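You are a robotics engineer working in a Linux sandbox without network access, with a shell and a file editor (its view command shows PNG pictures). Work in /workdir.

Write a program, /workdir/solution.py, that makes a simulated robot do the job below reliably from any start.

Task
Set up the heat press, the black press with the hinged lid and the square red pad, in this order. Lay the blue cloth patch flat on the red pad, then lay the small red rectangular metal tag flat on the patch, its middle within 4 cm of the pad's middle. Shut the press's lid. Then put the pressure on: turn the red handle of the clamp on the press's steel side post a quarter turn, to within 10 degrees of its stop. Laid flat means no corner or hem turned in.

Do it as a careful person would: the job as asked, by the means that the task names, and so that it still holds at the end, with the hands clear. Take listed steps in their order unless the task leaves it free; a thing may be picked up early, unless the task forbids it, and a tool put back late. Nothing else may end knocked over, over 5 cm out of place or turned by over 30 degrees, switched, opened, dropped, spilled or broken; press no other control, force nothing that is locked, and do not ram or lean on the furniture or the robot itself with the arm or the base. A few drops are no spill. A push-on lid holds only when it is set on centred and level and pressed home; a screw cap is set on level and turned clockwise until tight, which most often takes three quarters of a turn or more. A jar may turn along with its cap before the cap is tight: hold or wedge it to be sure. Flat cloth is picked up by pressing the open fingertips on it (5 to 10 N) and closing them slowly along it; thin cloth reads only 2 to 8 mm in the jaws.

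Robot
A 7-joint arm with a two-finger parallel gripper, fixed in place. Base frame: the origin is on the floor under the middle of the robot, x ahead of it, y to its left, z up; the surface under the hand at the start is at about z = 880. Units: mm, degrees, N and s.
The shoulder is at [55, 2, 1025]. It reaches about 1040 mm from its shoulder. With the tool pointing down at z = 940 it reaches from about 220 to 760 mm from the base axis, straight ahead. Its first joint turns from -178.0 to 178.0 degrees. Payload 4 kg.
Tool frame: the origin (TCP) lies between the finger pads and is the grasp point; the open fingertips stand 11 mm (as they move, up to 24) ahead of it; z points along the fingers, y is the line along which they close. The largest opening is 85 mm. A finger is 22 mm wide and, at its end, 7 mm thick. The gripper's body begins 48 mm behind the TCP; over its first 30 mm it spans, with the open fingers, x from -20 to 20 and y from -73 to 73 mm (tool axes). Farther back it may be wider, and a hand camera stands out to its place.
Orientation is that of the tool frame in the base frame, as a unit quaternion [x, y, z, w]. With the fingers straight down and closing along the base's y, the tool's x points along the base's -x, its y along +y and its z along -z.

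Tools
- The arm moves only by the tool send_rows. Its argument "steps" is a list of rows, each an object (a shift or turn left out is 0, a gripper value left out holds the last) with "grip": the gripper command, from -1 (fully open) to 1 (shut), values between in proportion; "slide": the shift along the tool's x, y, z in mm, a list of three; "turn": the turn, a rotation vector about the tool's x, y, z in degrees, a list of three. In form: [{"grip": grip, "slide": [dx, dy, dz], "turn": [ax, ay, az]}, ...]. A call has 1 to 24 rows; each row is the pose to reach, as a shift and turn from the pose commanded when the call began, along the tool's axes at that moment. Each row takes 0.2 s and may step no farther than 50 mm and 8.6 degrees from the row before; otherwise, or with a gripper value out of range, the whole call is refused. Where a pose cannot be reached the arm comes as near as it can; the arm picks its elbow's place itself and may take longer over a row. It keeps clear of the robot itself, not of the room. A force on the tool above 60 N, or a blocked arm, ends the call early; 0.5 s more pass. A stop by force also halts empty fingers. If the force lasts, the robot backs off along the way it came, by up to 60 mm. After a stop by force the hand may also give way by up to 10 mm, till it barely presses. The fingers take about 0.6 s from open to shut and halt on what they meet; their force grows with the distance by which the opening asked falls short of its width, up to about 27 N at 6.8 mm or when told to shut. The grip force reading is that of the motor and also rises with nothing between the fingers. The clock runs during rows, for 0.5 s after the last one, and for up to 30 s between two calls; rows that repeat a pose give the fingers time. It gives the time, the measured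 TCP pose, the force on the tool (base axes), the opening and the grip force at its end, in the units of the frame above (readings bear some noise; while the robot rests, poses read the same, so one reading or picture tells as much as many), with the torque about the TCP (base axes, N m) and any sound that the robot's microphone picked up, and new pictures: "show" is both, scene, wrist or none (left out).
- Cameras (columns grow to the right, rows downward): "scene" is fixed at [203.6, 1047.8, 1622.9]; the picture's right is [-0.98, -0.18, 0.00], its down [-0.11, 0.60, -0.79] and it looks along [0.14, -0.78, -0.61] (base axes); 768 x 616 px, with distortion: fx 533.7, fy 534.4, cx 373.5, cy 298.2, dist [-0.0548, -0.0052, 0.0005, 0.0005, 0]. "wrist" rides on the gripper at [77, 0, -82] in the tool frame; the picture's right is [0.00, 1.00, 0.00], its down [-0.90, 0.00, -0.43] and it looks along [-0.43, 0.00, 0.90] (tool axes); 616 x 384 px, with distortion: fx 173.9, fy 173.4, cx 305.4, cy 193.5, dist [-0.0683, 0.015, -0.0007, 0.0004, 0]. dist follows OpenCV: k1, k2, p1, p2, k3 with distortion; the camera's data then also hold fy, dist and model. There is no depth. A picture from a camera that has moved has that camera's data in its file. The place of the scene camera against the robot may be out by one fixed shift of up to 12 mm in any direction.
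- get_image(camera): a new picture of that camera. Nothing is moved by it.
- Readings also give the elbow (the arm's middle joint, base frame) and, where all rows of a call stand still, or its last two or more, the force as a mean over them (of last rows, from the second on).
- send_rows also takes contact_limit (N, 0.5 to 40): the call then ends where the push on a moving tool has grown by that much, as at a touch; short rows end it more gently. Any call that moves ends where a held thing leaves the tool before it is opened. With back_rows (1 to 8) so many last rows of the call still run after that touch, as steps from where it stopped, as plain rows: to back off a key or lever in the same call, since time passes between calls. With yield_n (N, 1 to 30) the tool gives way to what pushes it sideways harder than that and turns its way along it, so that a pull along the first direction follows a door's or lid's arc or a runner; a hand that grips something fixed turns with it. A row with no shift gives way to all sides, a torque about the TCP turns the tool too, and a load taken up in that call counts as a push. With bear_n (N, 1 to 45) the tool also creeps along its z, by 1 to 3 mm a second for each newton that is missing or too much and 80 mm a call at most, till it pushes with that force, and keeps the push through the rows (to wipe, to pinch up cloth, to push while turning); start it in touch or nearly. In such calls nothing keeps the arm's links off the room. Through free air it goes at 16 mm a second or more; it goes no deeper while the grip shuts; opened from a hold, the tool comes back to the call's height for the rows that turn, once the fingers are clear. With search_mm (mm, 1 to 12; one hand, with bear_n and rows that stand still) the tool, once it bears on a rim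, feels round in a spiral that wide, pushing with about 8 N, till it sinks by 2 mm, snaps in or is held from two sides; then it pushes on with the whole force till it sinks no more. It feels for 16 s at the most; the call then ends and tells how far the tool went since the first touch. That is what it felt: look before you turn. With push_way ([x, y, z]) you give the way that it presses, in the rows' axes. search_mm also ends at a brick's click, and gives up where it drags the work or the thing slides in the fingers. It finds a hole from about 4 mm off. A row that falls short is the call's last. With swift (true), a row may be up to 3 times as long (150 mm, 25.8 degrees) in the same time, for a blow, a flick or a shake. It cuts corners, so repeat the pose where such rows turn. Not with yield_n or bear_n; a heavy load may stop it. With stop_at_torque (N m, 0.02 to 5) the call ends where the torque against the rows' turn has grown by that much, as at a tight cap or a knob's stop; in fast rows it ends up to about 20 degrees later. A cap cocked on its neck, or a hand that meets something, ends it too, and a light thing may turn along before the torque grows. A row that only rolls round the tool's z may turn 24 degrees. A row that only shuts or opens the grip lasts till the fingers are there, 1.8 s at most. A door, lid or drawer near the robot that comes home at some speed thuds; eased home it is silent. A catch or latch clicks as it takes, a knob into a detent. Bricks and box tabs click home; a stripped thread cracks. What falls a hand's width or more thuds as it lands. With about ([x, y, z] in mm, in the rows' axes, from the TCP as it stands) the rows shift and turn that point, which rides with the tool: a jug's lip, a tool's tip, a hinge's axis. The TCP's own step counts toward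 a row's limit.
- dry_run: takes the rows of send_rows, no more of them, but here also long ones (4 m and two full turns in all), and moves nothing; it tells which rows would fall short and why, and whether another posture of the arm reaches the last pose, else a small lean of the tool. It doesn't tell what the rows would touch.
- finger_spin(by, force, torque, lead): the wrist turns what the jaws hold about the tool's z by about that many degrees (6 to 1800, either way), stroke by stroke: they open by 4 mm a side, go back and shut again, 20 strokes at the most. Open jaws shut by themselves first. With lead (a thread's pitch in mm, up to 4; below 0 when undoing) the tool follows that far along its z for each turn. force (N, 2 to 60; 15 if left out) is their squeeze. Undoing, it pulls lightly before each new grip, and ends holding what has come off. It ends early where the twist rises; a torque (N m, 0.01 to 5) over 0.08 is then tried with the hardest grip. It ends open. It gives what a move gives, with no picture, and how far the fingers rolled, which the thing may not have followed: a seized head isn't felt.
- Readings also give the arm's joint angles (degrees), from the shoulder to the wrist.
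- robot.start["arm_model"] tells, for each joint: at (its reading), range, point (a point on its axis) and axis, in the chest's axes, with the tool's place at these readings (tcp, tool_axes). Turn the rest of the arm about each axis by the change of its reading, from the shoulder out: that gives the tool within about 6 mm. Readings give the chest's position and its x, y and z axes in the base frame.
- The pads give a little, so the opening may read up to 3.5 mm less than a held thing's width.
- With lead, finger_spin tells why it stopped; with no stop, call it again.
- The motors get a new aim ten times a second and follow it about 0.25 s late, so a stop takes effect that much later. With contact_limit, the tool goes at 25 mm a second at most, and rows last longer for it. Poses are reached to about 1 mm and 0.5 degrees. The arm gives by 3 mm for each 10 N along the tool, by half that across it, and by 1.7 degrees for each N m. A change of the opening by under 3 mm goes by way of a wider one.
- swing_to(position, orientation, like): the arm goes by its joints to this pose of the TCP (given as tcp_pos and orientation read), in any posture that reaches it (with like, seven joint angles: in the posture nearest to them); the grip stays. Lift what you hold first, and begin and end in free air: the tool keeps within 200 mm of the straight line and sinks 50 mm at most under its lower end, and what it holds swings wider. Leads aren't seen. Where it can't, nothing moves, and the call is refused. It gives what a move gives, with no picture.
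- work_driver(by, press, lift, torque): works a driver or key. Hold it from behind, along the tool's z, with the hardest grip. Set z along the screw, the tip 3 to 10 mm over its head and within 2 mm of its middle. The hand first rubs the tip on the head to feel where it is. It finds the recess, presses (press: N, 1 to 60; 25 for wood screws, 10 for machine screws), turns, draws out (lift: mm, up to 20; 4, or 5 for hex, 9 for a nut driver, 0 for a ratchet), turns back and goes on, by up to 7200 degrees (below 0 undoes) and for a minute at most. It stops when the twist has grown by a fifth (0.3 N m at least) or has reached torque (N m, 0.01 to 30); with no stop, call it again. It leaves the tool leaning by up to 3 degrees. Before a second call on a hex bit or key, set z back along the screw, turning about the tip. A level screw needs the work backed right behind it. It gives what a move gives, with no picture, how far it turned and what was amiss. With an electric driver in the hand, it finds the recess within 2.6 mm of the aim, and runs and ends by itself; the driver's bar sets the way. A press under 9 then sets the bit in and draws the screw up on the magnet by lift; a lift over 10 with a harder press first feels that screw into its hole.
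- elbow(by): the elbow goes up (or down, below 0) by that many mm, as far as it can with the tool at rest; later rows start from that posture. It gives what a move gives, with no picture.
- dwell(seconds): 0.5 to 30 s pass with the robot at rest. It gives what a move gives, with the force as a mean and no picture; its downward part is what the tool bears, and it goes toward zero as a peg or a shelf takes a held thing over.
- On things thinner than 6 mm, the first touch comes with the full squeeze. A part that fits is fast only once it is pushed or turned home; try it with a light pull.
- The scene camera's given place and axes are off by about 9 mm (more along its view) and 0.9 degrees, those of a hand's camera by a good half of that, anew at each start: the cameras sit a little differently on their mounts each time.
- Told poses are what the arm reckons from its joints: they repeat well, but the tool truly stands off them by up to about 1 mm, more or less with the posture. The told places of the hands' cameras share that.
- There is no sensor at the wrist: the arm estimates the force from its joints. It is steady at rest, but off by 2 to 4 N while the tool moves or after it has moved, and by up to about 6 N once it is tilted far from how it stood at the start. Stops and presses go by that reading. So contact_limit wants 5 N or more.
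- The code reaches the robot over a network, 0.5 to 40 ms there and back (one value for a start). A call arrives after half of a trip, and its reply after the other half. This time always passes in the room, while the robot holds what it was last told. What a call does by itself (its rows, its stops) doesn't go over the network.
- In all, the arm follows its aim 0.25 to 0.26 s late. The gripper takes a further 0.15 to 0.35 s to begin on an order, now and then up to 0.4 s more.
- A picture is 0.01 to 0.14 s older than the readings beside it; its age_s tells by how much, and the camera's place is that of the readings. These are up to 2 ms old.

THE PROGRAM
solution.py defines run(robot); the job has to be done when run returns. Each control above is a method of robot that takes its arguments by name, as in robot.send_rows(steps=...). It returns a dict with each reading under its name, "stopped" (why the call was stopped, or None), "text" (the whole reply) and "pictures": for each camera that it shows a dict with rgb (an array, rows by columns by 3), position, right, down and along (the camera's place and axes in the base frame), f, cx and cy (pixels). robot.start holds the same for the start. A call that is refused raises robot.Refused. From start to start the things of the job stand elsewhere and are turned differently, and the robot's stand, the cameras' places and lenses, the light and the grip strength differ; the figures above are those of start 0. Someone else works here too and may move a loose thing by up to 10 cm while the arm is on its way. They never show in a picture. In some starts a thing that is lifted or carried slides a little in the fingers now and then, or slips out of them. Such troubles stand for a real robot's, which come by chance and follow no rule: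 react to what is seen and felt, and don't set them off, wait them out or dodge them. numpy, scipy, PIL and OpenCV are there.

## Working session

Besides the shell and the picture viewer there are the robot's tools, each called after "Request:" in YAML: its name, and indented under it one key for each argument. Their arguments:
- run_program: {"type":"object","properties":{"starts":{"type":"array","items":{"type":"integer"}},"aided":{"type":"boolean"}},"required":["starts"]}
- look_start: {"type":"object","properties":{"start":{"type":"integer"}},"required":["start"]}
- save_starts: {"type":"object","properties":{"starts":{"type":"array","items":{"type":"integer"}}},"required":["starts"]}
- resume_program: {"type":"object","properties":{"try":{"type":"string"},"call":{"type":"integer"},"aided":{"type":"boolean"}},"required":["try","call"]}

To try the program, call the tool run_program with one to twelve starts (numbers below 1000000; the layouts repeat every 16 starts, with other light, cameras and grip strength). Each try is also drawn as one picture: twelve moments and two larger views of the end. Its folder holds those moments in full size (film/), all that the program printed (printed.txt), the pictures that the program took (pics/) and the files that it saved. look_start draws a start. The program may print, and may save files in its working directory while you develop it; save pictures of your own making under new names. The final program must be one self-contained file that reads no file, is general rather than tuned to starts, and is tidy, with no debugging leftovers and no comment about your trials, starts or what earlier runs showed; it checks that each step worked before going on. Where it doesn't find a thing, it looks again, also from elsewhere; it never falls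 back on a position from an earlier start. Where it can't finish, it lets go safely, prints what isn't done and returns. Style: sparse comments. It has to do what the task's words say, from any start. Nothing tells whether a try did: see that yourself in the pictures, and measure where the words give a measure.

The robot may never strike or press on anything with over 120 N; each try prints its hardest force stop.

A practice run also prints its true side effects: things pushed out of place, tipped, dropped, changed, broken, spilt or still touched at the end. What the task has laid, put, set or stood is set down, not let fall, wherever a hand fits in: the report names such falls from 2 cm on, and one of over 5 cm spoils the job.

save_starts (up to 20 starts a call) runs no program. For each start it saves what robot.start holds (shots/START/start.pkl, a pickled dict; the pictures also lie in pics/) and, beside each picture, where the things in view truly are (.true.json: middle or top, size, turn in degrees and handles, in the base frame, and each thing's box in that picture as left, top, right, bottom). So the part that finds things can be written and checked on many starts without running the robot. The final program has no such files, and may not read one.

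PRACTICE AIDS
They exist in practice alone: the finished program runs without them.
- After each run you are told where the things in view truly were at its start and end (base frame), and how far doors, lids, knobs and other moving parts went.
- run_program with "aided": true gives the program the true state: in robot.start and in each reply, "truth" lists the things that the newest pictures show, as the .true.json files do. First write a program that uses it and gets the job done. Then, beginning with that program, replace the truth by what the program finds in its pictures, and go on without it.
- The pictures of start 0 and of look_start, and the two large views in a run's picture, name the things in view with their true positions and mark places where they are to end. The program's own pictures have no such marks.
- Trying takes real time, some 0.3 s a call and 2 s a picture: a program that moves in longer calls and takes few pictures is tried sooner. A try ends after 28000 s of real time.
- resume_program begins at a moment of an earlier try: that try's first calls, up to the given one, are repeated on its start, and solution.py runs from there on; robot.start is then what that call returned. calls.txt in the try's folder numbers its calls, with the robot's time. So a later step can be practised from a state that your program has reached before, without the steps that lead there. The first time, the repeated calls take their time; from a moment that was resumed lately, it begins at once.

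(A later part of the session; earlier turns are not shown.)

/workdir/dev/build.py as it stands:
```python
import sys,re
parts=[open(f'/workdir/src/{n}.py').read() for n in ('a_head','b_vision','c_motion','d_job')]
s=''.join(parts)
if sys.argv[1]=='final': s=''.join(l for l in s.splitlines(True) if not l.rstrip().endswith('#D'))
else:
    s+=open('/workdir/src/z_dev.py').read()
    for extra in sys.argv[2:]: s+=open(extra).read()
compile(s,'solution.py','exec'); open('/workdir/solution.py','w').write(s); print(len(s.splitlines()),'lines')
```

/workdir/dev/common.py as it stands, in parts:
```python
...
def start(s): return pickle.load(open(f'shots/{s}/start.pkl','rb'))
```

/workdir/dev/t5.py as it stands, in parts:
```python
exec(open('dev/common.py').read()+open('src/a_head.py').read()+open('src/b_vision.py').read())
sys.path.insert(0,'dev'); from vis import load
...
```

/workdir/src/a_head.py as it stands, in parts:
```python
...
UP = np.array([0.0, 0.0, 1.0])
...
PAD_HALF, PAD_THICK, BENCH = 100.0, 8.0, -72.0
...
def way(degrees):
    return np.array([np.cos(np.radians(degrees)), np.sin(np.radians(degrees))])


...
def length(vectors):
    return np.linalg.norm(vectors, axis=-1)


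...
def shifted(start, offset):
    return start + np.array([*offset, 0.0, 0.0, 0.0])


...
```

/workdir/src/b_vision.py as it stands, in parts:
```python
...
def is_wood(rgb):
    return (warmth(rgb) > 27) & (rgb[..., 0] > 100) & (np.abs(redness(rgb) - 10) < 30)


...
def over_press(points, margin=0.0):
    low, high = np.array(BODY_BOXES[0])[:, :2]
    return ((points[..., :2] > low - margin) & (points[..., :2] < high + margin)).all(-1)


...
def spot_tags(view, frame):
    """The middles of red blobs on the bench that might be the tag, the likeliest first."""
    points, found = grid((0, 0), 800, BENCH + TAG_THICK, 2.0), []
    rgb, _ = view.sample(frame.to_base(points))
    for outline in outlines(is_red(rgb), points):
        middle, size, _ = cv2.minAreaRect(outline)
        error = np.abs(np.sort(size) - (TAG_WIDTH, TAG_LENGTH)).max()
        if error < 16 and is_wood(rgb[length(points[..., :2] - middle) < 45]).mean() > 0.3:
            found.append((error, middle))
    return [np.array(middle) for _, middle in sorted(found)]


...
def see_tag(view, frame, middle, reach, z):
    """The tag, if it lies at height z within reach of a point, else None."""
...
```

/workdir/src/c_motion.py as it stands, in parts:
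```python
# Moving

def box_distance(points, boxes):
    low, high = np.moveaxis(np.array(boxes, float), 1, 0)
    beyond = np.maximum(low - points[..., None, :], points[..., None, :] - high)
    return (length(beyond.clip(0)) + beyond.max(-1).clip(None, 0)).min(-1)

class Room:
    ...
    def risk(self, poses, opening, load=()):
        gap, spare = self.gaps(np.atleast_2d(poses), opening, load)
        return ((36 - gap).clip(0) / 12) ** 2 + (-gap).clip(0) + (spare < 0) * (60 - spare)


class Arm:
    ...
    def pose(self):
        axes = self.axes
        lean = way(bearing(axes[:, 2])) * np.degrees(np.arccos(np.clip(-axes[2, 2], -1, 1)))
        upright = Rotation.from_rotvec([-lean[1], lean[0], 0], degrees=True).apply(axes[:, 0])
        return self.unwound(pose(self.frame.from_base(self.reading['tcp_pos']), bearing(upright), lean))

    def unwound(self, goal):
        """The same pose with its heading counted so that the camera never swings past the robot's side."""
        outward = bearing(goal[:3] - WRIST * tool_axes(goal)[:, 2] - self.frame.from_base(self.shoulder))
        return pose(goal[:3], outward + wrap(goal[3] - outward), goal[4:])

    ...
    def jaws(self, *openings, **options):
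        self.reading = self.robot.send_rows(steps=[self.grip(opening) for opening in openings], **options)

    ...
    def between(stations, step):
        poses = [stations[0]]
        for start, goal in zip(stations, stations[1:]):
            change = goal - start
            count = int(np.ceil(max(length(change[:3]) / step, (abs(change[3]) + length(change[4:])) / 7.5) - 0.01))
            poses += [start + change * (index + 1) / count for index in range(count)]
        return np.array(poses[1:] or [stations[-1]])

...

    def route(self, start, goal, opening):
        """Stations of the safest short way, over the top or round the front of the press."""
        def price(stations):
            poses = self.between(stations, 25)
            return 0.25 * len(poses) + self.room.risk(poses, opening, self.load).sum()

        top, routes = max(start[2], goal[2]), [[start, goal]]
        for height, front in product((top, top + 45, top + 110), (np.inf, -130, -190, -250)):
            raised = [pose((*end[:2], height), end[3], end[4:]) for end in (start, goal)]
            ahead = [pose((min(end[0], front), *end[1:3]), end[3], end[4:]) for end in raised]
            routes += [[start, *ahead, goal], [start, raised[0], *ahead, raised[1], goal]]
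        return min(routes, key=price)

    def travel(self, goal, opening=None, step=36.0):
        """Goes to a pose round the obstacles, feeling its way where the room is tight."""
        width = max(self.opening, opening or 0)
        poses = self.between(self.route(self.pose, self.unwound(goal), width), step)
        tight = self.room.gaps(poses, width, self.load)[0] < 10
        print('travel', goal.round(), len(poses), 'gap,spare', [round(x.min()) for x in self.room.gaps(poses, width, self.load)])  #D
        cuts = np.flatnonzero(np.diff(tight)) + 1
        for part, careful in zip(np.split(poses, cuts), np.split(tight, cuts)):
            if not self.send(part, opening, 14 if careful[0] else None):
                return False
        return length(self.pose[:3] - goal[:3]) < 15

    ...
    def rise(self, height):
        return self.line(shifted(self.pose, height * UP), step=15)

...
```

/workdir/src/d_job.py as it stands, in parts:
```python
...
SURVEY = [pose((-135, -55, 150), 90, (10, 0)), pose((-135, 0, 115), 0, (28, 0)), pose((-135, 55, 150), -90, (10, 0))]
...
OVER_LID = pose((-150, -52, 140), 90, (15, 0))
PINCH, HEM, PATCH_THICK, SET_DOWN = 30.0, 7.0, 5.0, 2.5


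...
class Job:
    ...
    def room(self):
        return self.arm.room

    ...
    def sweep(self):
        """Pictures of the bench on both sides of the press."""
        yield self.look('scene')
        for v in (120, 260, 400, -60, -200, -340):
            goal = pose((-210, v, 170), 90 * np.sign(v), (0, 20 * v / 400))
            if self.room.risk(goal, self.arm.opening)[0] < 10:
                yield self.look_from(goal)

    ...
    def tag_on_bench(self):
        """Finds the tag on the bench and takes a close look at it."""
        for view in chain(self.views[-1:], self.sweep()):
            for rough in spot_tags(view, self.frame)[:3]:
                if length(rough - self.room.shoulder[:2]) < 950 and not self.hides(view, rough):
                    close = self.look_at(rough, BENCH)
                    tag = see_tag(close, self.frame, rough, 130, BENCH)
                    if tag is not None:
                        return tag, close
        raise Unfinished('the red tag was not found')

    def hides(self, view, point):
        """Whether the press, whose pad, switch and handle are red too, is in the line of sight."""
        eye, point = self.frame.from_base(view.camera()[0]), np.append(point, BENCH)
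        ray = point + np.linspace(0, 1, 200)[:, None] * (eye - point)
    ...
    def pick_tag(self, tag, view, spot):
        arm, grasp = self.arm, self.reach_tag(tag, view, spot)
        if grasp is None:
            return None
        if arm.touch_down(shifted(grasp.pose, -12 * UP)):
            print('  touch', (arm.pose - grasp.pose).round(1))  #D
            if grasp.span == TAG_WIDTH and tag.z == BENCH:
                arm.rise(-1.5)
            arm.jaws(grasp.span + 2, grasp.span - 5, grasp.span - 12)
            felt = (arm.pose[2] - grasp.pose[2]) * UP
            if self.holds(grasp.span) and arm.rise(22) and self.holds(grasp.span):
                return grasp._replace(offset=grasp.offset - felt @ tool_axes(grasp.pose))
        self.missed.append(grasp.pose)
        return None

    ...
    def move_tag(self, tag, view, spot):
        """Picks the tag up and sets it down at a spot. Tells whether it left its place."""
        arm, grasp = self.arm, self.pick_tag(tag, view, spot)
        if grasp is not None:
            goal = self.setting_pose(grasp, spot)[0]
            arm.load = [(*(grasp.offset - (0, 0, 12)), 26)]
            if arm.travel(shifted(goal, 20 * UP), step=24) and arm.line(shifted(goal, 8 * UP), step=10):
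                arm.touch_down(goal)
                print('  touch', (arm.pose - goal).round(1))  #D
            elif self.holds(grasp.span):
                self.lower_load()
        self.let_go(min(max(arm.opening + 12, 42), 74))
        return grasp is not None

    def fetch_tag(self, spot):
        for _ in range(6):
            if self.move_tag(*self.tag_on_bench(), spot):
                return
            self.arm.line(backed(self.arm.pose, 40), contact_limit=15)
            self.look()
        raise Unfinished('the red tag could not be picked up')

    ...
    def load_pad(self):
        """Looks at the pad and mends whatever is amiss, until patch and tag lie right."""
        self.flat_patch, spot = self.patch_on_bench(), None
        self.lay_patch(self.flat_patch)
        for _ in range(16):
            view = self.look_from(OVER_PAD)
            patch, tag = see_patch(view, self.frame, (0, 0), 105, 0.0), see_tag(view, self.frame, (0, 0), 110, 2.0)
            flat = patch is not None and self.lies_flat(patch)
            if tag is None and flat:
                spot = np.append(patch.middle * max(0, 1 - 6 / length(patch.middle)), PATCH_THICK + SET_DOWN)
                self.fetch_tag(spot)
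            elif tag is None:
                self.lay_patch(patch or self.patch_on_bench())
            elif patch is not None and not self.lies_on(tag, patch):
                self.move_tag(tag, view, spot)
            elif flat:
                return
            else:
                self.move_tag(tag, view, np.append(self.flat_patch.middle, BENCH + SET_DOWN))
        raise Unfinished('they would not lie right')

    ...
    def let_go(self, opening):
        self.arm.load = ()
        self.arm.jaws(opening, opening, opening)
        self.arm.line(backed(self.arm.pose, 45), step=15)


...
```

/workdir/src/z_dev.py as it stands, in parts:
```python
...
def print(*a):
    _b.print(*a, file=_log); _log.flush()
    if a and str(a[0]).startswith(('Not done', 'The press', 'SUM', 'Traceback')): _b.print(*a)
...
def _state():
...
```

```bash
cd /workdir && python3 - <<'E'
def sub(f,a,b):
    s=open(f).read(); assert s.count(a)==1,(f,a,s.count(a)); open(f,'w').write(s.replace(a,b))
H,M,V,J='src/a_head.py','src/c_motion.py','src/b_vision.py','src/d_job.py'
sub(M,'''    def route(self, start, goal, opening):
        """Stations of the safest short way, over the top or round the front of the press."""
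        def price(stations):
            poses = self.between(stations, 25)
            return 0.25 * len(poses) + self.room.risk(poses, opening, self.load).sum()
''','''    def route(self, start, goal, opening, low):
        """Stations of the safest short way. A low way changes height only beside the press."""
        def price(stations):
            poses = self.between(stations, 25)
            height = poses[:, 2] - np.where(over_press(poses), 0, BENCH)
            return (0.25 + self.room.risk(poses, opening, self.load) + low * (height - 60).clip(0) / 15).sum()
''')
sub(M,'''        return min(routes, key=price)

    def travel(self, goal, opening=None, step=36.0):''','''        for gate, hand in product(GATES if low else (), (start, (start + goal) / 2, goal)):
            routes.append([start, *(pose((*gate, end[2]), hand[3], hand[4:]) for end in (start, goal)), goal])
        return min(routes, key=price)

    def travel(self, goal, opening=None, step=36.0, low=False):''')
sub(M,"self.route(self.pose, self.unwound(goal), width), step)","self.route(self.pose, self.unwound(goal), width, low), step)")
sub(M,"# Moving\n\n","# Moving\n\nGATES = [(-180, 0)] + [(u, side * v) for u, v in ((-180, 90), (-165, 160), (-110, 180), (-50, 180)) for side in (1, -1)]\n\n\n")
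sub(M,"        cuts = np.flat","        if low: print('  stations', [s.round().astype(int).tolist() for s in self.route(self.pose, self.unwound(goal), width, low)])  #D\n        cuts = np.flat")
sub(J,"arm.rise(22) and","arm.rise(32) and")
sub(J,"shifted(goal, 20 * UP), step=24)","shifted(goal, 20 * UP), step=24, low=True)")
E
sed -n '/def tag_on_bench/,/def hides/p' src/d_job.py | head -5; cat dev/common.py
```

```text
    def tag_on_bench(self):
        """Finds the tag on the bench and takes a close look at it."""
        for view in chain(self.views[-1:], self.sweep()):
            for rough in spot_tags(view, self.frame)[:3]:
                if length(rough - self.room.shoulder[:2]) < 950 and not self.hides(view, rough):
import pickle,json,sys,time,os
def truth(s):
    T={}
    for c in ('scene','wrist'):
        for t in json.load(open(f'shots/{s}/pics/000_{c}.true.json'))['things']: T[t['name']]=t
    return T
ALL=sorted(int(d) for d in os.listdir('shots'))
def start(s): return pickle.load(open(f'shots/{s}/start.pkl','rb'))
```

```bash
cd /workdir && python3 - <<'E'
def sub(f,a,b):
    s=open(f).read(); assert s.count(a)==1,(f,a,s.count(a)); open(f,'w').write(s.replace(a,b))
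H,M,V,J='src/a_head.py','src/c_motion.py','src/b_vision.py','src/d_job.py'
sub(J,'''    def tag_on_bench(self):
        """Finds the tag on the bench and takes a close look at it."""
        for view in chain(self.views[-1:], self.sweep()):''','''    def find_tag(self):
        """Finds the tag on the bench, or else on the pad, and takes a close look at it."""
        for view in chain(self.views[::-1][:2], self.sweep()):''')
sub(J,'''                        return tag, close
        raise''','''                        return tag, close
        for view in map(self.look_from, SURVEY):
            tag = see_tag(view, self.frame, (0, 0), 110, ON_PAD)
            if tag is not None:
                return tag, view
        raise''')
sub(J,"self.move_tag(*self.tag_on_bench(), spot)","self.move_tag(*self.find_tag(), spot)")
sub(J,"see_tag(view, self.frame, (0, 0), 110, 2.0)","see_tag(view, self.frame, (0, 0), 110, ON_PAD)")
sub(J,"PINCH, HEM, PATCH_THICK, SET_DOWN = 30.0, 7.0, 5.0, 2.5\n","PINCH, HEM = 30.0, 7.0\nPATCH_THICK, ON_PAD, SET_DOWN = 5.0, 2.0, 2.5\n")
sub(J,'''        """Picks the tag up and sets it down at a spot. Tells whether it left its place."""
        arm, grasp = self.arm, self.pick_tag(tag, view, spot)
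''','''        """Picks the tag up and sets it down at a spot. Tells whether it got as far as the press."""
        arm, grasp = self.arm, self.pick_tag(tag, view, spot)
''')
sub(J,'''        self.let_go(min(max(arm.opening + 12, 42), 74))
        return grasp is not None
''','''        arrived = grasp is not None and over_press(arm.pose)
        self.let_go(min(max(arm.opening + 12, 42), 74))
        return arrived
''')
sub(J,'''        for _ in range(6):
            if self.move_tag''','''        for _ in range(12):
            if self.move_tag''')
sub(V,'''        if error < 16 and is_wood(rgb[length(points[..., :2] - middle) < 45]).mean() > 0.3:
''','''        around = rgb[length(points[..., :2] - middle) < 45]
        if error < 16 and (is_wood(around) | (around.min(-1) > 150)).mean() > 0.3:
''')
open('dev/h_drop.py','w').write('''
# ---- forced drops
_send = Arm.send
_left = {'tag': TAGDROPS, 'cloth': CLOTHDROPS}
def _dropping(s, poses, opening=None, contact_limit=None):
    kind = 'tag' if len(s.load) == 1 else 'cloth' if s.load else None
    if kind and _left[kind] and len(poses) > 6 and not contact_limit:
        rng = np.random.default_rng(int(np.asarray(s.robot.start['pictures']['scene']['rgb']).sum()) + _left[kind])
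        _left[kind] -= 1
        edge = int(np.argmax(over_press(poses)))
        cut = int(np.clip(edge + rng.integers(-3, 3) if kind == 'tag' else rng.integers(2, len(poses)), 1, len(poses) - 1))
        print('SUM drop', kind, poses[cut].round())
        _send(s, poses[:max(cut - 1, 1)], opening)
        _send(s, poses[cut - 1:cut + 2], s.opening + 14)
        s.jaws(0 if kind == 'cloth' else s.opening - 12)
        s.jaws(0 if kind == 'cloth' else s.opening - 12)
        print('SUM fell', _state())
        return False
    return _send(s, poses, opening, contact_limit)
Arm.send = _dropping
''')
E
sed 's/TAGDROPS/2/; s/CLOTHDROPS/1/' dev/h_drop.py > /tmp/h.py; python3 dev/build.py dev /tmp/h.py
```

```text
1006 lines
```

Request:
run_program:
  starts: [16,19,21,24,27,29]
  aided: true

```text
start 16: the program ran to its end; ended at 239 s after 155 calls; force stops 0; side effects: none; picture: runs/015_start16/film.png
truly, at the start (base frame, mm): blue cloth patch middle [274.0, 397.0, 883.0], its own corners [[224.0, 451.0, 883.0], [224.0, 352.0, 886.0], [322.0, 344.0, 884.0], [322.0, 443.0, 885.0]], 100% lying open; heat press pad top [485.0, 230.0, 952.0], turned -90.0 degrees; red aluminium tag middle [396.0, 667.0, 881.0], turned 105.0 degrees; heat press lid middle [580.0, 230.0, 1102.0], turned to 70.0 degrees (shut 0.0, open 70.0); heat press clamp lever middle [426.0, 69.0, 1014.0], turned to 0.0 degrees (shut 0.0, open 90.0); heat press clamp sleeve middle [430.0, 114.0, 1024.0], slid to -0.0 (shut 0.0, open 10.0); scrap granulator lid middle [524.0, -160.0, 1106.0], turned to -0.0 degrees (shut 0.0, open 100.0); swarf brush middle [400.0, 30.0, 897.0], turned -90.0 degrees; heat press power switch middle [367.0, 145.0, 915.0], turned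 to -0.0 degrees (shut 0.0, open 24.0); red failed print middle [290.0, -125.0, 893.0], turned -88.0 degrees; heat press heat dial middle [362.0, 210.0, 917.0], turned to 0.0 degrees (shut 0.0, open 240.0); scrap granulator flake box middle [521.0, -160.0, 915.0], slid to 0.0 (shut 0.0, open 100.0); yellow failed print middle [290.0, -175.0, 893.0], turned -87.0 degrees; failed prints tray middle [290.0, -200.0, 889.0], turned -90.0 degrees; heat press middle [510.0, 227.0, 967.0], turned -90.0 degrees; green failed print middle [290.0, -225.0, 893.0], turned -91.0 degrees
truly, at the end (base frame, mm): blue cloth patch middle [345.0, 355.0, 893.0], its own corners [[372.0, 406.0, 883.0], [372.0, 307.0, 883.0], [320.0, 309.0, 889.0], [325.0, 405.0, 883.0]], 54% lying open; heat press pad top [485.0, 230.0, 952.0], turned -90.0 degrees; red aluminium tag middle [396.0, 667.0, 881.0], turned 105.0 degrees; heat press lid middle [580.0, 230.0, 1102.0], turned to 70.0 degrees (shut 0.0, open 70.0); heat press clamp lever middle [426.0, 69.0, 1014.0], turned to 0.0 degrees (shut 0.0, open 90.0); badge press lever middle [486.0, 560.0, 1146.0], turned to -0.0 degrees (shut 0.0, open 80.0); heat press heat dial middle [362.0, 210.0, 917.0], turned to 0.0 degrees (shut 0.0, open 240.0); white cloth patch middle [274.0, 267.0, 883.0], its own corners [[224.0, 321.0, 884.0], [224.0, 222.0, 883.0], [322.0, 214.0, 883.0], [322.0, 313.0, 883.0]], 100% lying open; badge press ram middle [490.0, 600.0, 1036.0], slid to -0.0 (shut 0.0, open 43.0); heat press middle [510.0, 227.0, 967.0], turned -90.0 degrees; teal button badge middle [300.0, 580.0, 883.0], turned -90.0 degrees; heat press power switch middle [367.0, 145.0, 915.0], turned to -0.0 degrees (shut 0.0, open 24.0); yellow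 button badge middle [300.0, 640.0, 883.0], turned -90.0 degrees; red button badge middle [300.0, 700.0, 883.0], turned -90.0 degrees; swarf brush middle [400.0, 30.0, 897.0], turned -90.0 degrees; heat press cord middle [712.0, 199.0, 900.0]
truly, parts that move: heat press lid turns from 0 (shut) to 70 (open) degrees: 70 at the start, 70 to 70 on the way, 70 at the end; heat press clamp lever turns from 0 (shut) to 90 (open) degrees: 0 at the start, 0 to 0 on the way, 0 at the end; heat press clamp sleeve slides from 0 (shut) to 10 (open) mm: -0 at the start, -0 to -0 on the way, -0 at the end; scrap granulator lid turns from 0 (shut) to 100 (open) degrees: -0 at the start, -0 to -0 on the way, -0 at the end; heat press power switch turns from 0 (shut) to 24 (open) degrees: -0 at the start, -0 to -0 on the way, -0 at the end; heat press heat dial turns from 0 (shut) to 240 (open) degrees: 0 at the start, 0 to 0 on the way, 0 at the end; scrap granulator flake box slides from 0 (shut) to 100 (open) mm: 0 at the start, 0 to 0 on the way, 0 at the end; badge press lever turns from 0 (shut) to 80 (open) degrees: -0 at the start, -0 to -0 on the way, -0 at the end
SUM frame err [-0.9  0.7 -0.8] 0.15 mount [ -0.8   0.4 -13.1  -0.2  -0.3   0.1]
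SUM drop cloth [-158.  118.  122.   88.    7.   -0.]
SUM fell C[-140,125,-59]0.54 T[-89,437,-71]y105t0 L70.0 K0.0
Not done: lay the patch and the tag; shut the lid; turn the clamp (they would not lie right).
SUM end C[-140,125,-59]0.54 T[-89,437,-71]y105t0 L70.0 K0.0 cpu 12

start 19: the program ran to its end; ended at 198 s after 125 calls; force stops 0; side effects: none; picture: runs/015_start19/film.png
truly, at the start (base frame, mm): blue cloth patch middle [324.0, 397.0, 883.0], its own corners [[274.0, 451.0, 883.0], [274.0, 352.0, 886.0], [372.0, 344.0, 884.0], [372.0, 443.0, 885.0]], 100% lying open; heat press pad top [535.0, 230.0, 952.0], turned -90.0 degrees; red aluminium tag middle [432.0, 632.0, 881.0], turned 12.0 degrees; heat press lid middle [630.0, 230.0, 1102.0], turned to 70.0 degrees (shut 0.0, open 70.0); heat press clamp lever middle [476.0, 69.0, 1014.0], turned to 0.0 degrees (shut 0.0, open 90.0); swarf brush middle [450.0, 30.0, 897.0], turned -90.0 degrees; scrap granulator lid middle [574.0, -160.0, 1106.0], turned to -0.0 degrees (shut 0.0, open 100.0); scrap granulator front roller middle [567.0, -160.0, 1033.0], turned to -0.0 degrees (shut 0.0, open 360.0); red failed print middle [340.0, -125.0, 893.0], turned -88.0 degrees; heat press power switch middle [417.0, 145.0, 915.0], turned to -0.0 degrees (shut 0.0, open 24.0); scrap granulator rear roller middle [592.0, -160.0, 1033.0], turned to -0.0 degrees (shut 0.0, open 360.0); yellow failed print middle [340.0, -175.0, 893.0], turned -87.0 degrees; heat press heat dial middle [412.0, 210.0, 917.0], turned to 0.0 degrees (shut 0.0, open 240.0); failed prints tray middle [340.0, -200.0, 889.0], turned -90.0 degrees; green failed print middle [340.0, -225.0, 893.0], turned -91.0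 degrees; scrap granulator flake box middle [571.0, -160.0, 915.0], slid to 0.0 (shut 0.0, open 100.0)
truly, at the end (base frame, mm): heat press pad top [535.0, 230.0, 952.0], turned -90.0 degrees; heat press lid middle [542.0, 230.0, 976.0], turned to 0.8 degrees (shut 0.0, open 70.0); heat press clamp lever middle [435.0, 118.0, 1020.0], turned to 89.7 degrees (shut 0.0, open 90.0); heat press power switch middle [417.0, 145.0, 915.0], turned to -0.0 degrees (shut 0.0, open 24.0); heat press heat dial middle [412.0, 210.0, 917.0], turned to 0.0 degrees (shut 0.0, open 240.0); swarf brush middle [450.0, 30.0, 897.0], turned -90.0 degrees; heat press middle [560.0, 227.0, 967.0], turned -90.0 degrees; white cloth patch middle [324.0, 267.0, 883.0], its own corners [[274.0, 321.0, 884.0], [274.0, 222.0, 883.0], [372.0, 214.0, 883.0], [373.0, 313.0, 883.0]], 100% lying open; scrap granulator lid middle [574.0, -160.0, 1106.0], turned to -0.0 degrees (shut 0.0, open 100.0); scrap granulator front roller middle [567.0, -160.0, 1033.0], turned to -0.0 degrees (shut 0.0, open 360.0); red failed print middle [340.0, -125.0, 893.0], turned -88.0 degrees; scrap granulator rear roller middle [592.0, -160.0, 1033.0], turned to -0.0 degrees (shut 0.0, open 360.0); yellow failed print middle [340.0, -175.0, 893.0], turned -87.0 degrees; scrap granulator flake box middle [571.0, -160.0, 915.0], slid to 0.0 (shut 0.0, open 100.0); failed prints tray middle [340.0, -200.0, 889.0], turned -90.0 degrees; green failed print middle [340.0, -225.0, 893.0], turned -91.0 degrees
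truly, parts that move: heat press lid turns from 0 (shut) to 70 (open) degrees: 70 at the start, 0.8 to 70 on the way, 0.8 at the end; heat press clamp lever turns from 0 (shut) to 90 (open) degrees: 0 at the start, 0 to 89.7 on the way, 89.7 at the end; scrap granulator lid turns from 0 (shut) to 100 (open) degrees: -0 at the start, -0 to -0 on the way, -0 at the end; scrap granulator front roller turns from 0 (shut) to 360 (open) degrees: -0 at the start, -0 to -0 on the way, -0 at the end; heat press power switch turns from 0 (shut) to 24 (open) degrees: -0 at the start, -0 to -0 on the way, -0 at the end; scrap granulator rear roller turns from 0 (shut) to 360 (open) degrees: -0 at the start, -0 to -0 on the way, -0 at the end; heat press heat dial turns from 0 (shut) to 240 (open) degrees: 0 at the start, 0 to 0 on the way, 0 at the end; scrap granulator flake box slides from 0 (shut) to 100 (open) mm: 0 at the start, 0 to 0 on the way, 0 at the end
SUM frame err [-1.5 -1.3 -0.3] -0.05 mount [-4.1 -1.8 -2.8  0.  -0.  -0.1]
SUM drop cloth [-65.  33. 122.  90.  20.   0.]
SUM fell C[-69,38,6]0.73 T[-103,402,-71]y12t0 L70.0 K0.0
SUM tag err [-1.8 -2.  -0.3] -0.1
SUM drop tag [-150.  144.   53.  191.   19.    3.]
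SUM fell C[-9,-3,3]1.0 T[-167,171,-71]y62t180 L70.0 K0.0
SUM tag err [-1.4 -0.8 -0.3] -0.1
SUM drop tag [-99.  95.  49. 151.  17.  -9.]
SUM fell C[-9,-3,3]1.0 T[-113,166,-71]y155t180 L70.0 K0.0
SUM tag err [-1.6 -0.6 -0.3] -0.1
SUM tag err [-1.5 -0.6 -0.3] -0.1
The press is set up.
SUM end C[-9,-3,1]1.0 T[-1,-2,2]y150t179 L0.8 K89.7 cpu 10

start 21: the program ran to its end; ended at 241 s after 155 calls; force stops 0; side effects: none; picture: runs/015_start21/film.png
truly, at the start (base frame, mm): blue cloth patch middle [274.0, 247.0, 883.0], its own corners [[224.0, 301.0, 883.0], [224.0, 202.0, 886.0], [322.0, 194.0, 884.0], [322.0, 293.0, 885.0]], 100% lying open; heat press pad top [485.0, 80.0, 952.0], turned -90.0 degrees; red aluminium tag middle [257.0, 341.0, 881.0], turned 91.0 degrees; heat press lid middle [580.0, 80.0, 1102.0], turned to 70.0 degrees (shut 0.0, open 70.0); heat press clamp lever middle [426.0, -81.0, 1014.0], turned to 0.0 degrees (shut 0.0, open 90.0); heat press clamp sleeve middle [430.0, -36.0, 1024.0], slid to -0.0 (shut 0.0, open 10.0); scrap granulator lid middle [524.0, -310.0, 1106.0], turned to -0.0 degrees (shut 0.0, open 100.0); scrap granulator front roller middle [517.0, -310.0, 1033.0], turned to -0.0 degrees (shut 0.0, open 360.0); scrap granulator rear roller middle [542.0, -310.0, 1033.0], turned to -0.0 degrees (shut 0.0, open 360.0); swarf brush middle [400.0, -120.0, 897.0], turned -90.0 degrees; heat press power switch middle [367.0, -5.0, 915.0], turned to -0.0 degrees (shut 0.0, open 24.0); scrap granulator flake box middle [521.0, -310.0, 915.0], slid to 0.0 (shut 0.0, open 100.0); heat press middle [510.0, 77.0, 967.0], turned -90.0 degrees; heat press heat dial middle [362.0, 60.0, 917.0], turned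 to 0.0 degrees (shut 0.0, open 240.0); fifteen millimetre spanner middle [753.0, -100.0, 1306.0], turned -90.0 degrees; sixteen millimetre spanner middle [753.0, -200.0, 1300.0], turned -90.0 degrees
truly, at the end (base frame, mm): blue cloth patch middle [340.0, 191.0, 888.0], its own corners [[367.0, 238.0, 890.0], [356.0, 140.0, 889.0], [372.0, 148.0, 883.0], [350.0, 245.0, 884.0]], 55% lying open; heat press pad top [485.0, 80.0, 952.0], turned -90.0 degrees; red aluminium tag middle [257.0, 341.0, 881.0], turned 91.0 degrees; heat press lid middle [580.0, 80.0, 1102.0], turned to 70.0 degrees (shut 0.0, open 70.0); heat press clamp lever middle [426.0, -81.0, 1014.0], turned to 0.0 degrees (shut 0.0, open 90.0); white cloth patch middle [274.0, 117.0, 883.0], its own corners [[224.0, 171.0, 884.0], [224.0, 72.0, 883.0], [322.0, 64.0, 883.0], [322.0, 163.0, 883.0]], 100% lying open; heat press heat dial middle [362.0, 60.0, 917.0], turned to 0.0 degrees (shut 0.0, open 240.0); badge press lever middle [486.0, 410.0, 1146.0], turned to -0.0 degrees (shut 0.0, open 80.0); heat press middle [510.0, 77.0, 967.0], turned -90.0 degrees; badge press ram middle [490.0, 450.0, 1036.0], slid to -0.0 (shut 0.0, open 43.0); heat press power switch middle [367.0, -5.0, 915.0], turned to -0.0 degrees (shut 0.0, open 24.0); heat press clamp sleeve middle [430.0, -36.0, 1024.0], slid to -0.0 (shut 0.0, open 10.0); teal button badge middle [300.0, 430.0, 883.0], turned -90.0 degrees; yellow button badge middle [300.0, 490.0, 883.0], turned -90.0 degrees; red button badge middle [300.0, 550.0, 883.0], turned -90.0 degrees; swarf brush middle [400.0, -120.0, 897.0], turned -90.0 degrees
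truly, parts that move: heat press lid turns from 0 (shut) to 70 (open) degrees: 70 at the start, 70 to 70 on the way, 70 at the end; heat press clamp lever turns from 0 (shut) to 90 (open) degrees: 0 at the start, 0 to 0 on the way, 0 at the end; heat press clamp sleeve slides from 0 (shut) to 10 (open) mm: -0 at the start, -0 to -0 on the way, -0 at the end; scrap granulator lid turns from 0 (shut) to 100 (open) degrees: -0 at the start, -0 to -0 on the way, -0 at the end; scrap granulator front roller turns from 0 (shut) to 360 (open) degrees: -0 at the start, -0 to -0 on the way, -0 at the end; scrap granulator rear roller turns from 0 (shut) to 360 (open) degrees: -0 at the start, -0 to -0 on the way, -0 at the end; heat press power switch turns from 0 (shut) to 24 (open) degrees: -0 at the start, -0 to -0 on the way, -0 at the end; scrap granulator flake box slides from 0 (shut) to 100 (open) mm: 0 at the start, 0 to 0 on the way, 0 at the end
SUM frame err [-0.3  0.6 -1.8] -0.05 mount [-4.   7.  -7.4  0.2 -0.2  0.2]
SUM drop cloth [-141.  100.  122.   88.   10.    0.]
SUM fell C[-145,111,-64]0.55 T[-228,261,-71]y91t0 L70.0 K0.0
Not done: lay the patch and the tag; shut the lid; turn the clamp (they would not lie right).
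SUM end C[-145,111,-64]0.55 T[-228,261,-71]y91t0 L70.0 K0.0 cpu 12

start 24: the program ran to its end; ended at 293 s after 178 calls; force stops 0; side effects: none; picture: runs/015_start24/film.png
truly, at the start (base frame, mm): blue cloth patch middle [324.0, 397.0, 883.0], its own corners [[274.0, 451.0, 883.0], [274.0, 352.0, 886.0], [372.0, 344.0, 884.0], [372.0, 443.0, 885.0]], 100% lying open; heat press pad top [535.0, 230.0, 952.0], turned -90.0 degrees; red aluminium tag middle [275.0, 671.0, 881.0], turned -123.0 degrees; heat press lid middle [630.0, 230.0, 1102.0], turned to 70.0 degrees (shut 0.0, open 70.0); heat press clamp lever middle [476.0, 69.0, 1014.0], turned to 0.0 degrees (shut 0.0, open 90.0); swarf brush middle [450.0, 30.0, 897.0], turned -90.0 degrees; scrap granulator lid middle [574.0, -160.0, 1106.0], turned to -0.0 degrees (shut 0.0, open 100.0); heat press power switch middle [417.0, 145.0, 915.0], turned to -0.0 degrees (shut 0.0, open 24.0); scrap granulator front roller middle [567.0, -160.0, 1033.0], turned to -0.0 degrees (shut 0.0, open 360.0); red failed print middle [340.0, -125.0, 893.0], turned -88.0 degrees; scrap granulator rear roller middle [592.0, -160.0, 1033.0], turned to -0.0 degrees (shut 0.0, open 360.0); yellow failed print middle [340.0, -175.0, 893.0], turned -87.0 degrees; heat press heat dial middle [412.0, 210.0, 917.0], turned to 0.0 degrees (shut 0.0, open 240.0); failed prints tray middle [340.0, -200.0, 889.0], turned -90.0 degrees; green failed print middle [340.0, -225.0, 893.0], turned -91.0 degrees; scrap granulator flake box middle [571.0, -160.0, 915.0], slid to 0.0 (shut 0.0, open 100.0)
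truly, at the end (base frame, mm): heat press lid middle [542.0, 230.0, 982.0], turned to 3.3 degrees (shut 0.0, open 70.0); heat press clamp lever middle [476.0, 69.0, 1014.0], turned to 0.0 degrees (shut 0.0, open 90.0); heat press heat dial middle [412.0, 210.0, 917.0], turned to 0.0 degrees (shut 0.0, open 240.0); heat press power switch middle [417.0, 145.0, 915.0], turned to -0.0 degrees (shut 0.0, open 24.0); heat press middle [560.0, 227.0, 967.0], turned -90.0 degrees; swarf brush middle [450.0, 30.0, 897.0], turned -90.0 degrees; badge press lever middle [536.0, 560.0, 1146.0], turned to -0.0 degrees (shut 0.0, open 80.0); red failed print middle [340.0, -125.0, 893.0], turned -88.0 degrees; teal button badge middle [350.0, 580.0, 883.0], turned -90.0 degrees; badge press ram middle [540.0, 600.0, 1036.0], slid to -0.0 (shut 0.0, open 43.0); scrap granulator front roller middle [567.0, -160.0, 1033.0], turned to -0.0 degrees (shut 0.0, open 360.0); heat press cord middle [762.0, 199.0, 900.0]; scrap granulator lid middle [574.0, -160.0, 1106.0], turned to -0.0 degrees (shut 0.0, open 100.0); yellow failed print middle [340.0, -175.0, 893.0], turned -87.0 degrees
truly, parts that move: heat press lid turns from 0 (shut) to 70 (open) degrees: 70 at the start, 3.2 to 70 on the way, 3.3 at the end; heat press clamp lever turns from 0 (shut) to 90 (open) degrees: 0 at the start, 0 to 0 on the way, 0 at the end; scrap granulator lid turns from 0 (shut) to 100 (open) degrees: -0 at the start, -0 to -0 on the way, -0 at the end; heat press power switch turns from 0 (shut) to 24 (open) degrees: -0 at the start, -0 to -0 on the way, -0 at the end; scrap granulator front roller turns from 0 (shut) to 360 (open) degrees: -0 at the start, -0 to -0 on the way, -0 at the end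; scrap granulator rear roller turns from 0 (shut) to 360 (open) degrees: -0 at the start, -0 to -0 on the way, -0 at the end; heat press heat dial turns from 0 (shut) to 240 (open) degrees: 0 at the start, 0 to 0 on the way, 0 at the end; scrap granulator flake box slides from 0 (shut) to 100 (open) mm: 0 at the start, 0 to 0 on the way, 0 at the end
SUM frame err [ 0.3 -0.7 -2.8] 0.15 mount [ 1.4  2.4 -6.9 -0.1  0.3 -0.3]
SUM drop cloth [-85.  50. 122.  89.  18.  -0.]
SUM fell C[-168,60,-65]1.0 T[-260,441,-71]y-123t0 L70.0 K0.0
SUM tag err [-0.4 -1.3 -2.8] -0.8
SUM tag err [ 0.6 -0.1 -2.8] 0.2
SUM drop tag [-24.  90.  55. 180.  24.  -0.]
SUM fell C[7,7,12]0.98 T[-16,162,-71]y-140t180 L70.0 K0.0
SUM tag err [-0.5  0.4 -2.8] 0.2
SUM tag err [ 1.9 -2.1 -2.8] 0.2
SUM drop tag [ -9.  95.  51. -48.  24. -26.]
SUM fell C[7,7,12]0.98 T[19,187,-71]y37t180 L69.9 K0.0
SUM tag err [ 0.9 -0.  -2.8] 0.2
SUM tag err [ 1.8  0.  -2.8] -0.8
SUM tag err [ 1.1 -0.2 -2.8] 0.2
SUM tag err [ 0.5 -0.7 -2.8] 0.2
Not done: shut the lid; turn the clamp (the lid would not shut).
SUM end C[0,10,6]1.0 T[1,4,8]y42t177 L3.3 K0.0 cpu 15

start 27: the program ran to its end; ended at 225 s after 156 calls; force stops 0; side effects: none; picture: runs/015_start27/film.png
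truly, at the start (base frame, mm): blue cloth patch middle [374.0, 447.0, 883.0], its own corners [[324.0, 501.0, 883.0], [324.0, 402.0, 886.0], [422.0, 394.0, 884.0], [422.0, 493.0, 885.0]], 100% lying open; heat press pad top [585.0, 280.0, 952.0], turned -90.0 degrees; red aluminium tag middle [471.0, 513.0, 881.0], turned -92.0 degrees; heat press lid middle [680.0, 280.0, 1102.0], turned to 70.0 degrees (shut 0.0, open 70.0); heat press clamp lever middle [526.0, 119.0, 1014.0], turned to 0.0 degrees (shut 0.0, open 90.0); red failed print middle [390.0, -75.0, 893.0], turned -88.0 degrees; heat press clamp sleeve middle [530.0, 164.0, 1024.0], slid to -0.0 (shut 0.0, open 10.0); yellow failed print middle [390.0, -125.0, 893.0], turned -87.0 degrees; scrap granulator lid middle [624.0, -110.0, 1106.0], turned to -0.0 degrees (shut 0.0, open 100.0); swarf brush middle [500.0, 80.0, 897.0], turned -90.0 degrees; failed prints tray middle [390.0, -150.0, 889.0], turned -90.0 degrees; green failed print middle [390.0, -175.0, 893.0], turned -91.0 degrees; heat press power switch middle [467.0, 195.0, 915.0], turned to -0.0 degrees (shut 0.0, open 24.0); white failed print middle [390.0, -225.0, 893.0], turned -96.0 degrees; scrap granulator flake box middle [621.0, -110.0, 915.0], slid to 0.0 (shut 0.0, open 100.0); heat press heat dial middle [462.0, 260.0, 917.0], turned to 0.0 degrees (shut 0.0, open 240.0)
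truly, at the end (base frame, mm): blue cloth patch middle [450.0, 316.0, 896.0], its own corners [[450.0, 361.0, 883.0], [430.0, 264.0, 883.0], [467.0, 276.0, 933.0], [467.0, 370.0, 907.0]], 45% lying open; heat press pad top [585.0, 280.0, 952.0], turned -90.0 degrees; red aluminium tag middle [471.0, 513.0, 881.0], turned -92.0 degrees; heat press lid middle [680.0, 280.0, 1102.0], turned to 69.9 degrees (shut 0.0, open 70.0); heat press clamp lever middle [526.0, 119.0, 1014.0], turned to 0.0 degrees (shut 0.0, open 90.0); heat press heat dial middle [462.0, 260.0, 917.0], turned to 0.0 degrees (shut 0.0, open 240.0); heat press clamp sleeve middle [530.0, 164.0, 1024.0], slid to -0.0 (shut 0.0, open 10.0); white cloth patch middle [374.0, 317.0, 883.0], its own corners [[324.0, 371.0, 884.0], [324.0, 272.0, 883.0], [422.0, 264.0, 883.0], [422.0, 363.0, 883.0]], 100% lying open; heat press power switch middle [467.0, 195.0, 915.0], turned to -0.0 degrees (shut 0.0, open 24.0); heat press middle [610.0, 277.0, 967.0], turned -90.0 degrees; badge press lever middle [586.0, 610.0, 1146.0], turned to -0.0 degrees (shut 0.0, open 80.0); swarf brush middle [500.0, 80.0, 897.0], turned -90.0 degrees; badge press ram middle [590.0, 650.0, 1036.0], slid to -0.0 (shut 0.0, open 43.0); teal button badge middle [400.0, 630.0, 883.0], turned -90.0 degrees; yellow button badge middle [400.0, 690.0, 883.0], turned -90.0 degrees; heat press cord middle [812.0, 249.0, 900.0]
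truly, parts that move: heat press lid turns from 0 (shut) to 70 (open) degrees: 70 at the start, 69.9 to 70 on the way, 69.9 at the end; heat press clamp lever turns from 0 (shut) to 90 (open) degrees: 0 at the start, 0 to 0 on the way, 0 at the end; heat press clamp sleeve slides from 0 (shut) to 10 (open) mm: -0 at the start, -0 to -0 on the way, -0 at the end; scrap granulator lid turns from 0 (shut) to 100 (open) degrees: -0 at the start, -0 to -0 on the way, -0 at the end; heat press power switch turns from 0 (shut) to 24 (open) degrees: -0 at the start, -0 to -0 on the way, -0 at the end; scrap granulator flake box slides from 0 (shut) to 100 (open) mm: 0 at the start, 0 to 0 on the way, 0 at the end; heat press heat dial turns from 0 (shut) to 240 (open) degrees: 0 at the start, 0 to 0 on the way, 0 at the end; badge press lever turns from 0 (shut) to 80 (open) degrees: -0 at the start, -0 to -0 on the way, -0 at the end
SUM frame err [-0.2  0.1 -0.4] -0.14 mount [ 0.7  2.9 -3.1  0.3 -0.4 -0.2]
SUM drop cloth [-85.  50. 122.  89.  18.   0.]
SUM fell C[-135,36,-56]0.45 T[-114,233,-71]y-92t0 L69.9 K0.0
Not done: lay the patch and the tag; shut the lid; turn the clamp (they would not lie right).
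SUM end C[-135,36,-56]0.45 T[-114,233,-71]y-92t0 L69.9 K0.0 cpu 12

start 29: the program ran to its end; ended at 493 s after 322 calls; force stops 0; side effects: none; picture: runs/015_start29/film.png
truly, at the start (base frame, mm): blue cloth patch middle [510.0, -19.0, 883.0], its own corners [[513.0, 55.0, 883.0], [443.0, -15.0, 886.0], [506.0, -91.0, 884.0], [577.0, -21.0, 885.0]], 100% lying open; heat press pad top [541.0, -286.0, 952.0], turned -135.0 degrees; red aluminium tag middle [751.0, 72.0, 881.0], turned -37.0 degrees; heat press lid middle [608.0, -354.0, 1102.0], turned to 70.0 degrees (shut 0.0, open 70.0); heat press clamp lever middle [386.0, -358.0, 1014.0], turned to 0.0 degrees (shut 0.0, open 90.0); white cloth patch middle [418.0, -111.0, 883.0], its own corners [[421.0, -37.0, 884.0], [350.0, -107.0, 883.0], [414.0, -183.0, 883.0], [485.0, -113.0, 883.0]], 100% lying open; heat press heat dial middle [440.0, -214.0, 917.0], turned to 0.0 degrees (shut 0.0, open 240.0); heat press power switch middle [397.0, -263.0, 915.0], turned to -0.0 degrees (shut 0.0, open 24.0); heat press clamp sleeve middle [420.0, -330.0, 1024.0], slid to -0.0 (shut 0.0, open 10.0); teal button badge middle [658.0, 92.0, 883.0], turned -135.0 degrees; badge press lever middle [775.0, -54.0, 1146.0], turned to -0.0 degrees (shut 0.0, open 80.0); yellow button badge middle [700.0, 134.0, 883.0], turned -135.0 degrees; heat press middle [557.0, -306.0, 967.0], turned -135.0 degrees; badge press ram middle [806.0, -28.0, 1036.0], slid to -0.0 (shut 0.0, open 43.0)
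truly, at the end (base frame, mm): heat press pad top [541.0, -286.0, 952.0], turned -135.0 degrees; heat press lid middle [546.0, -291.0, 976.0], turned to 0.8 degrees (shut 0.0, open 70.0); heat press clamp lever middle [391.0, -295.0, 1020.0], turned to 89.2 degrees (shut 0.0, open 90.0); heat press clamp sleeve middle [420.0, -329.0, 1029.0], slid to 5.4 (shut 0.0, open 10.0); heat press power switch middle [398.0, -263.0, 915.0], turned to -0.0 degrees (shut 0.0, open 24.0); heat press heat dial middle [441.0, -213.0, 917.0], turned to 0.0 degrees (shut 0.0, open 240.0); swarf brush middle [339.0, -368.0, 897.0], turned -135.0 degrees; heat press middle [557.0, -306.0, 967.0], turned -135.0 degrees; white cloth patch middle [418.0, -111.0, 883.0], its own corners [[421.0, -37.0, 884.0], [350.0, -107.0, 883.0], [414.0, -183.0, 883.0], [485.0, -113.0, 883.0]], 100% lying open; scrap granulator lid middle [293.0, -590.0, 1106.0], turned to -0.0 degrees (shut 0.0, open 100.0); red failed print middle [152.0, -400.0, 893.0], turned -133.0 degrees; yellow failed print middle [117.0, -435.0, 893.0], turned -132.0 degrees; scrap granulator flake box middle [291.0, -588.0, 915.0], slid to 0.0 (shut 0.0, open 100.0); failed prints tray middle [99.0, -453.0, 889.0], turned -135.0 degrees; green failed print middle [81.0, -470.0, 893.0], turned -136.0 degrees; heat press plug middle [698.0, -514.0, 980.0], turned -135.0 degrees
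truly, parts that move: heat press lid turns from 0 (shut) to 70 (open) degrees: 70 at the start, 0.8 to 70 on the way, 0.8 at the end; heat press clamp lever turns from 0 (shut) to 90 (open) degrees: 0 at the start, 0 to 89.2 on the way, 89.2 at the end; heat press heat dial turns from 0 (shut) to 240 (open) degrees: 0 at the start, 0 to 0 on the way, 0 at the end; heat press power switch turns from 0 (shut) to 24 (open) degrees: -0 at the start, -0 to -0 on the way, -0 at the end; heat press clamp sleeve slides from 0 (shut) to 10 (open) mm: -0 at the start, -0 to 5.4 on the way, 5.4 at the end; badge press lever turns from 0 (shut) to 80 (open) degrees: -0 at the start, -0 to -0 on the way, -0 at the end; badge press ram slides from 0 (shut) to 43 (open) mm: -0 at the start, -0 to -0 on the way, -0 at the end; scrap granulator lid turns from 0 (shut) to 100 (open) degrees: -0 at the start, -0 to -0 on the way, -0 at the end
SUM frame err [-1.1  0.3  0.3] 0.21 mount [ 1.2  4.8 -3.2 -0.2 -0.1 -0.6]
SUM drop cloth [-196.  152.  122.   87.    2.   -0.]
SUM fell C[-209,171,-64]0.56 T[-104,401,-71]y8t0 L70.0 K0.0
SUM tag err [-3.8  2.4  0.3] 0.2
SUM drop tag [-149.  144.   52.  184.   24.    2.]
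SUM fell C[-13,-2,4]1.0 T[-161,159,-71]y5t0 L70.0 K0.7
SUM tag err [-2.6  1.2  0.3] 1.2
SUM drop tag [-146.  144.   52.  184.   19.    1.]
SUM fell C[-13,-2,4]1.0 T[-161,160,-71]y9t0 L70.0 K0.7
SUM tag err [-2.1  1.   0.3] 1.2
The press is set up.
SUM end C[-13,-2,1]1.0 T[-3,-2,2]y-15t1 L0.8 K89.2 cpu 18
```

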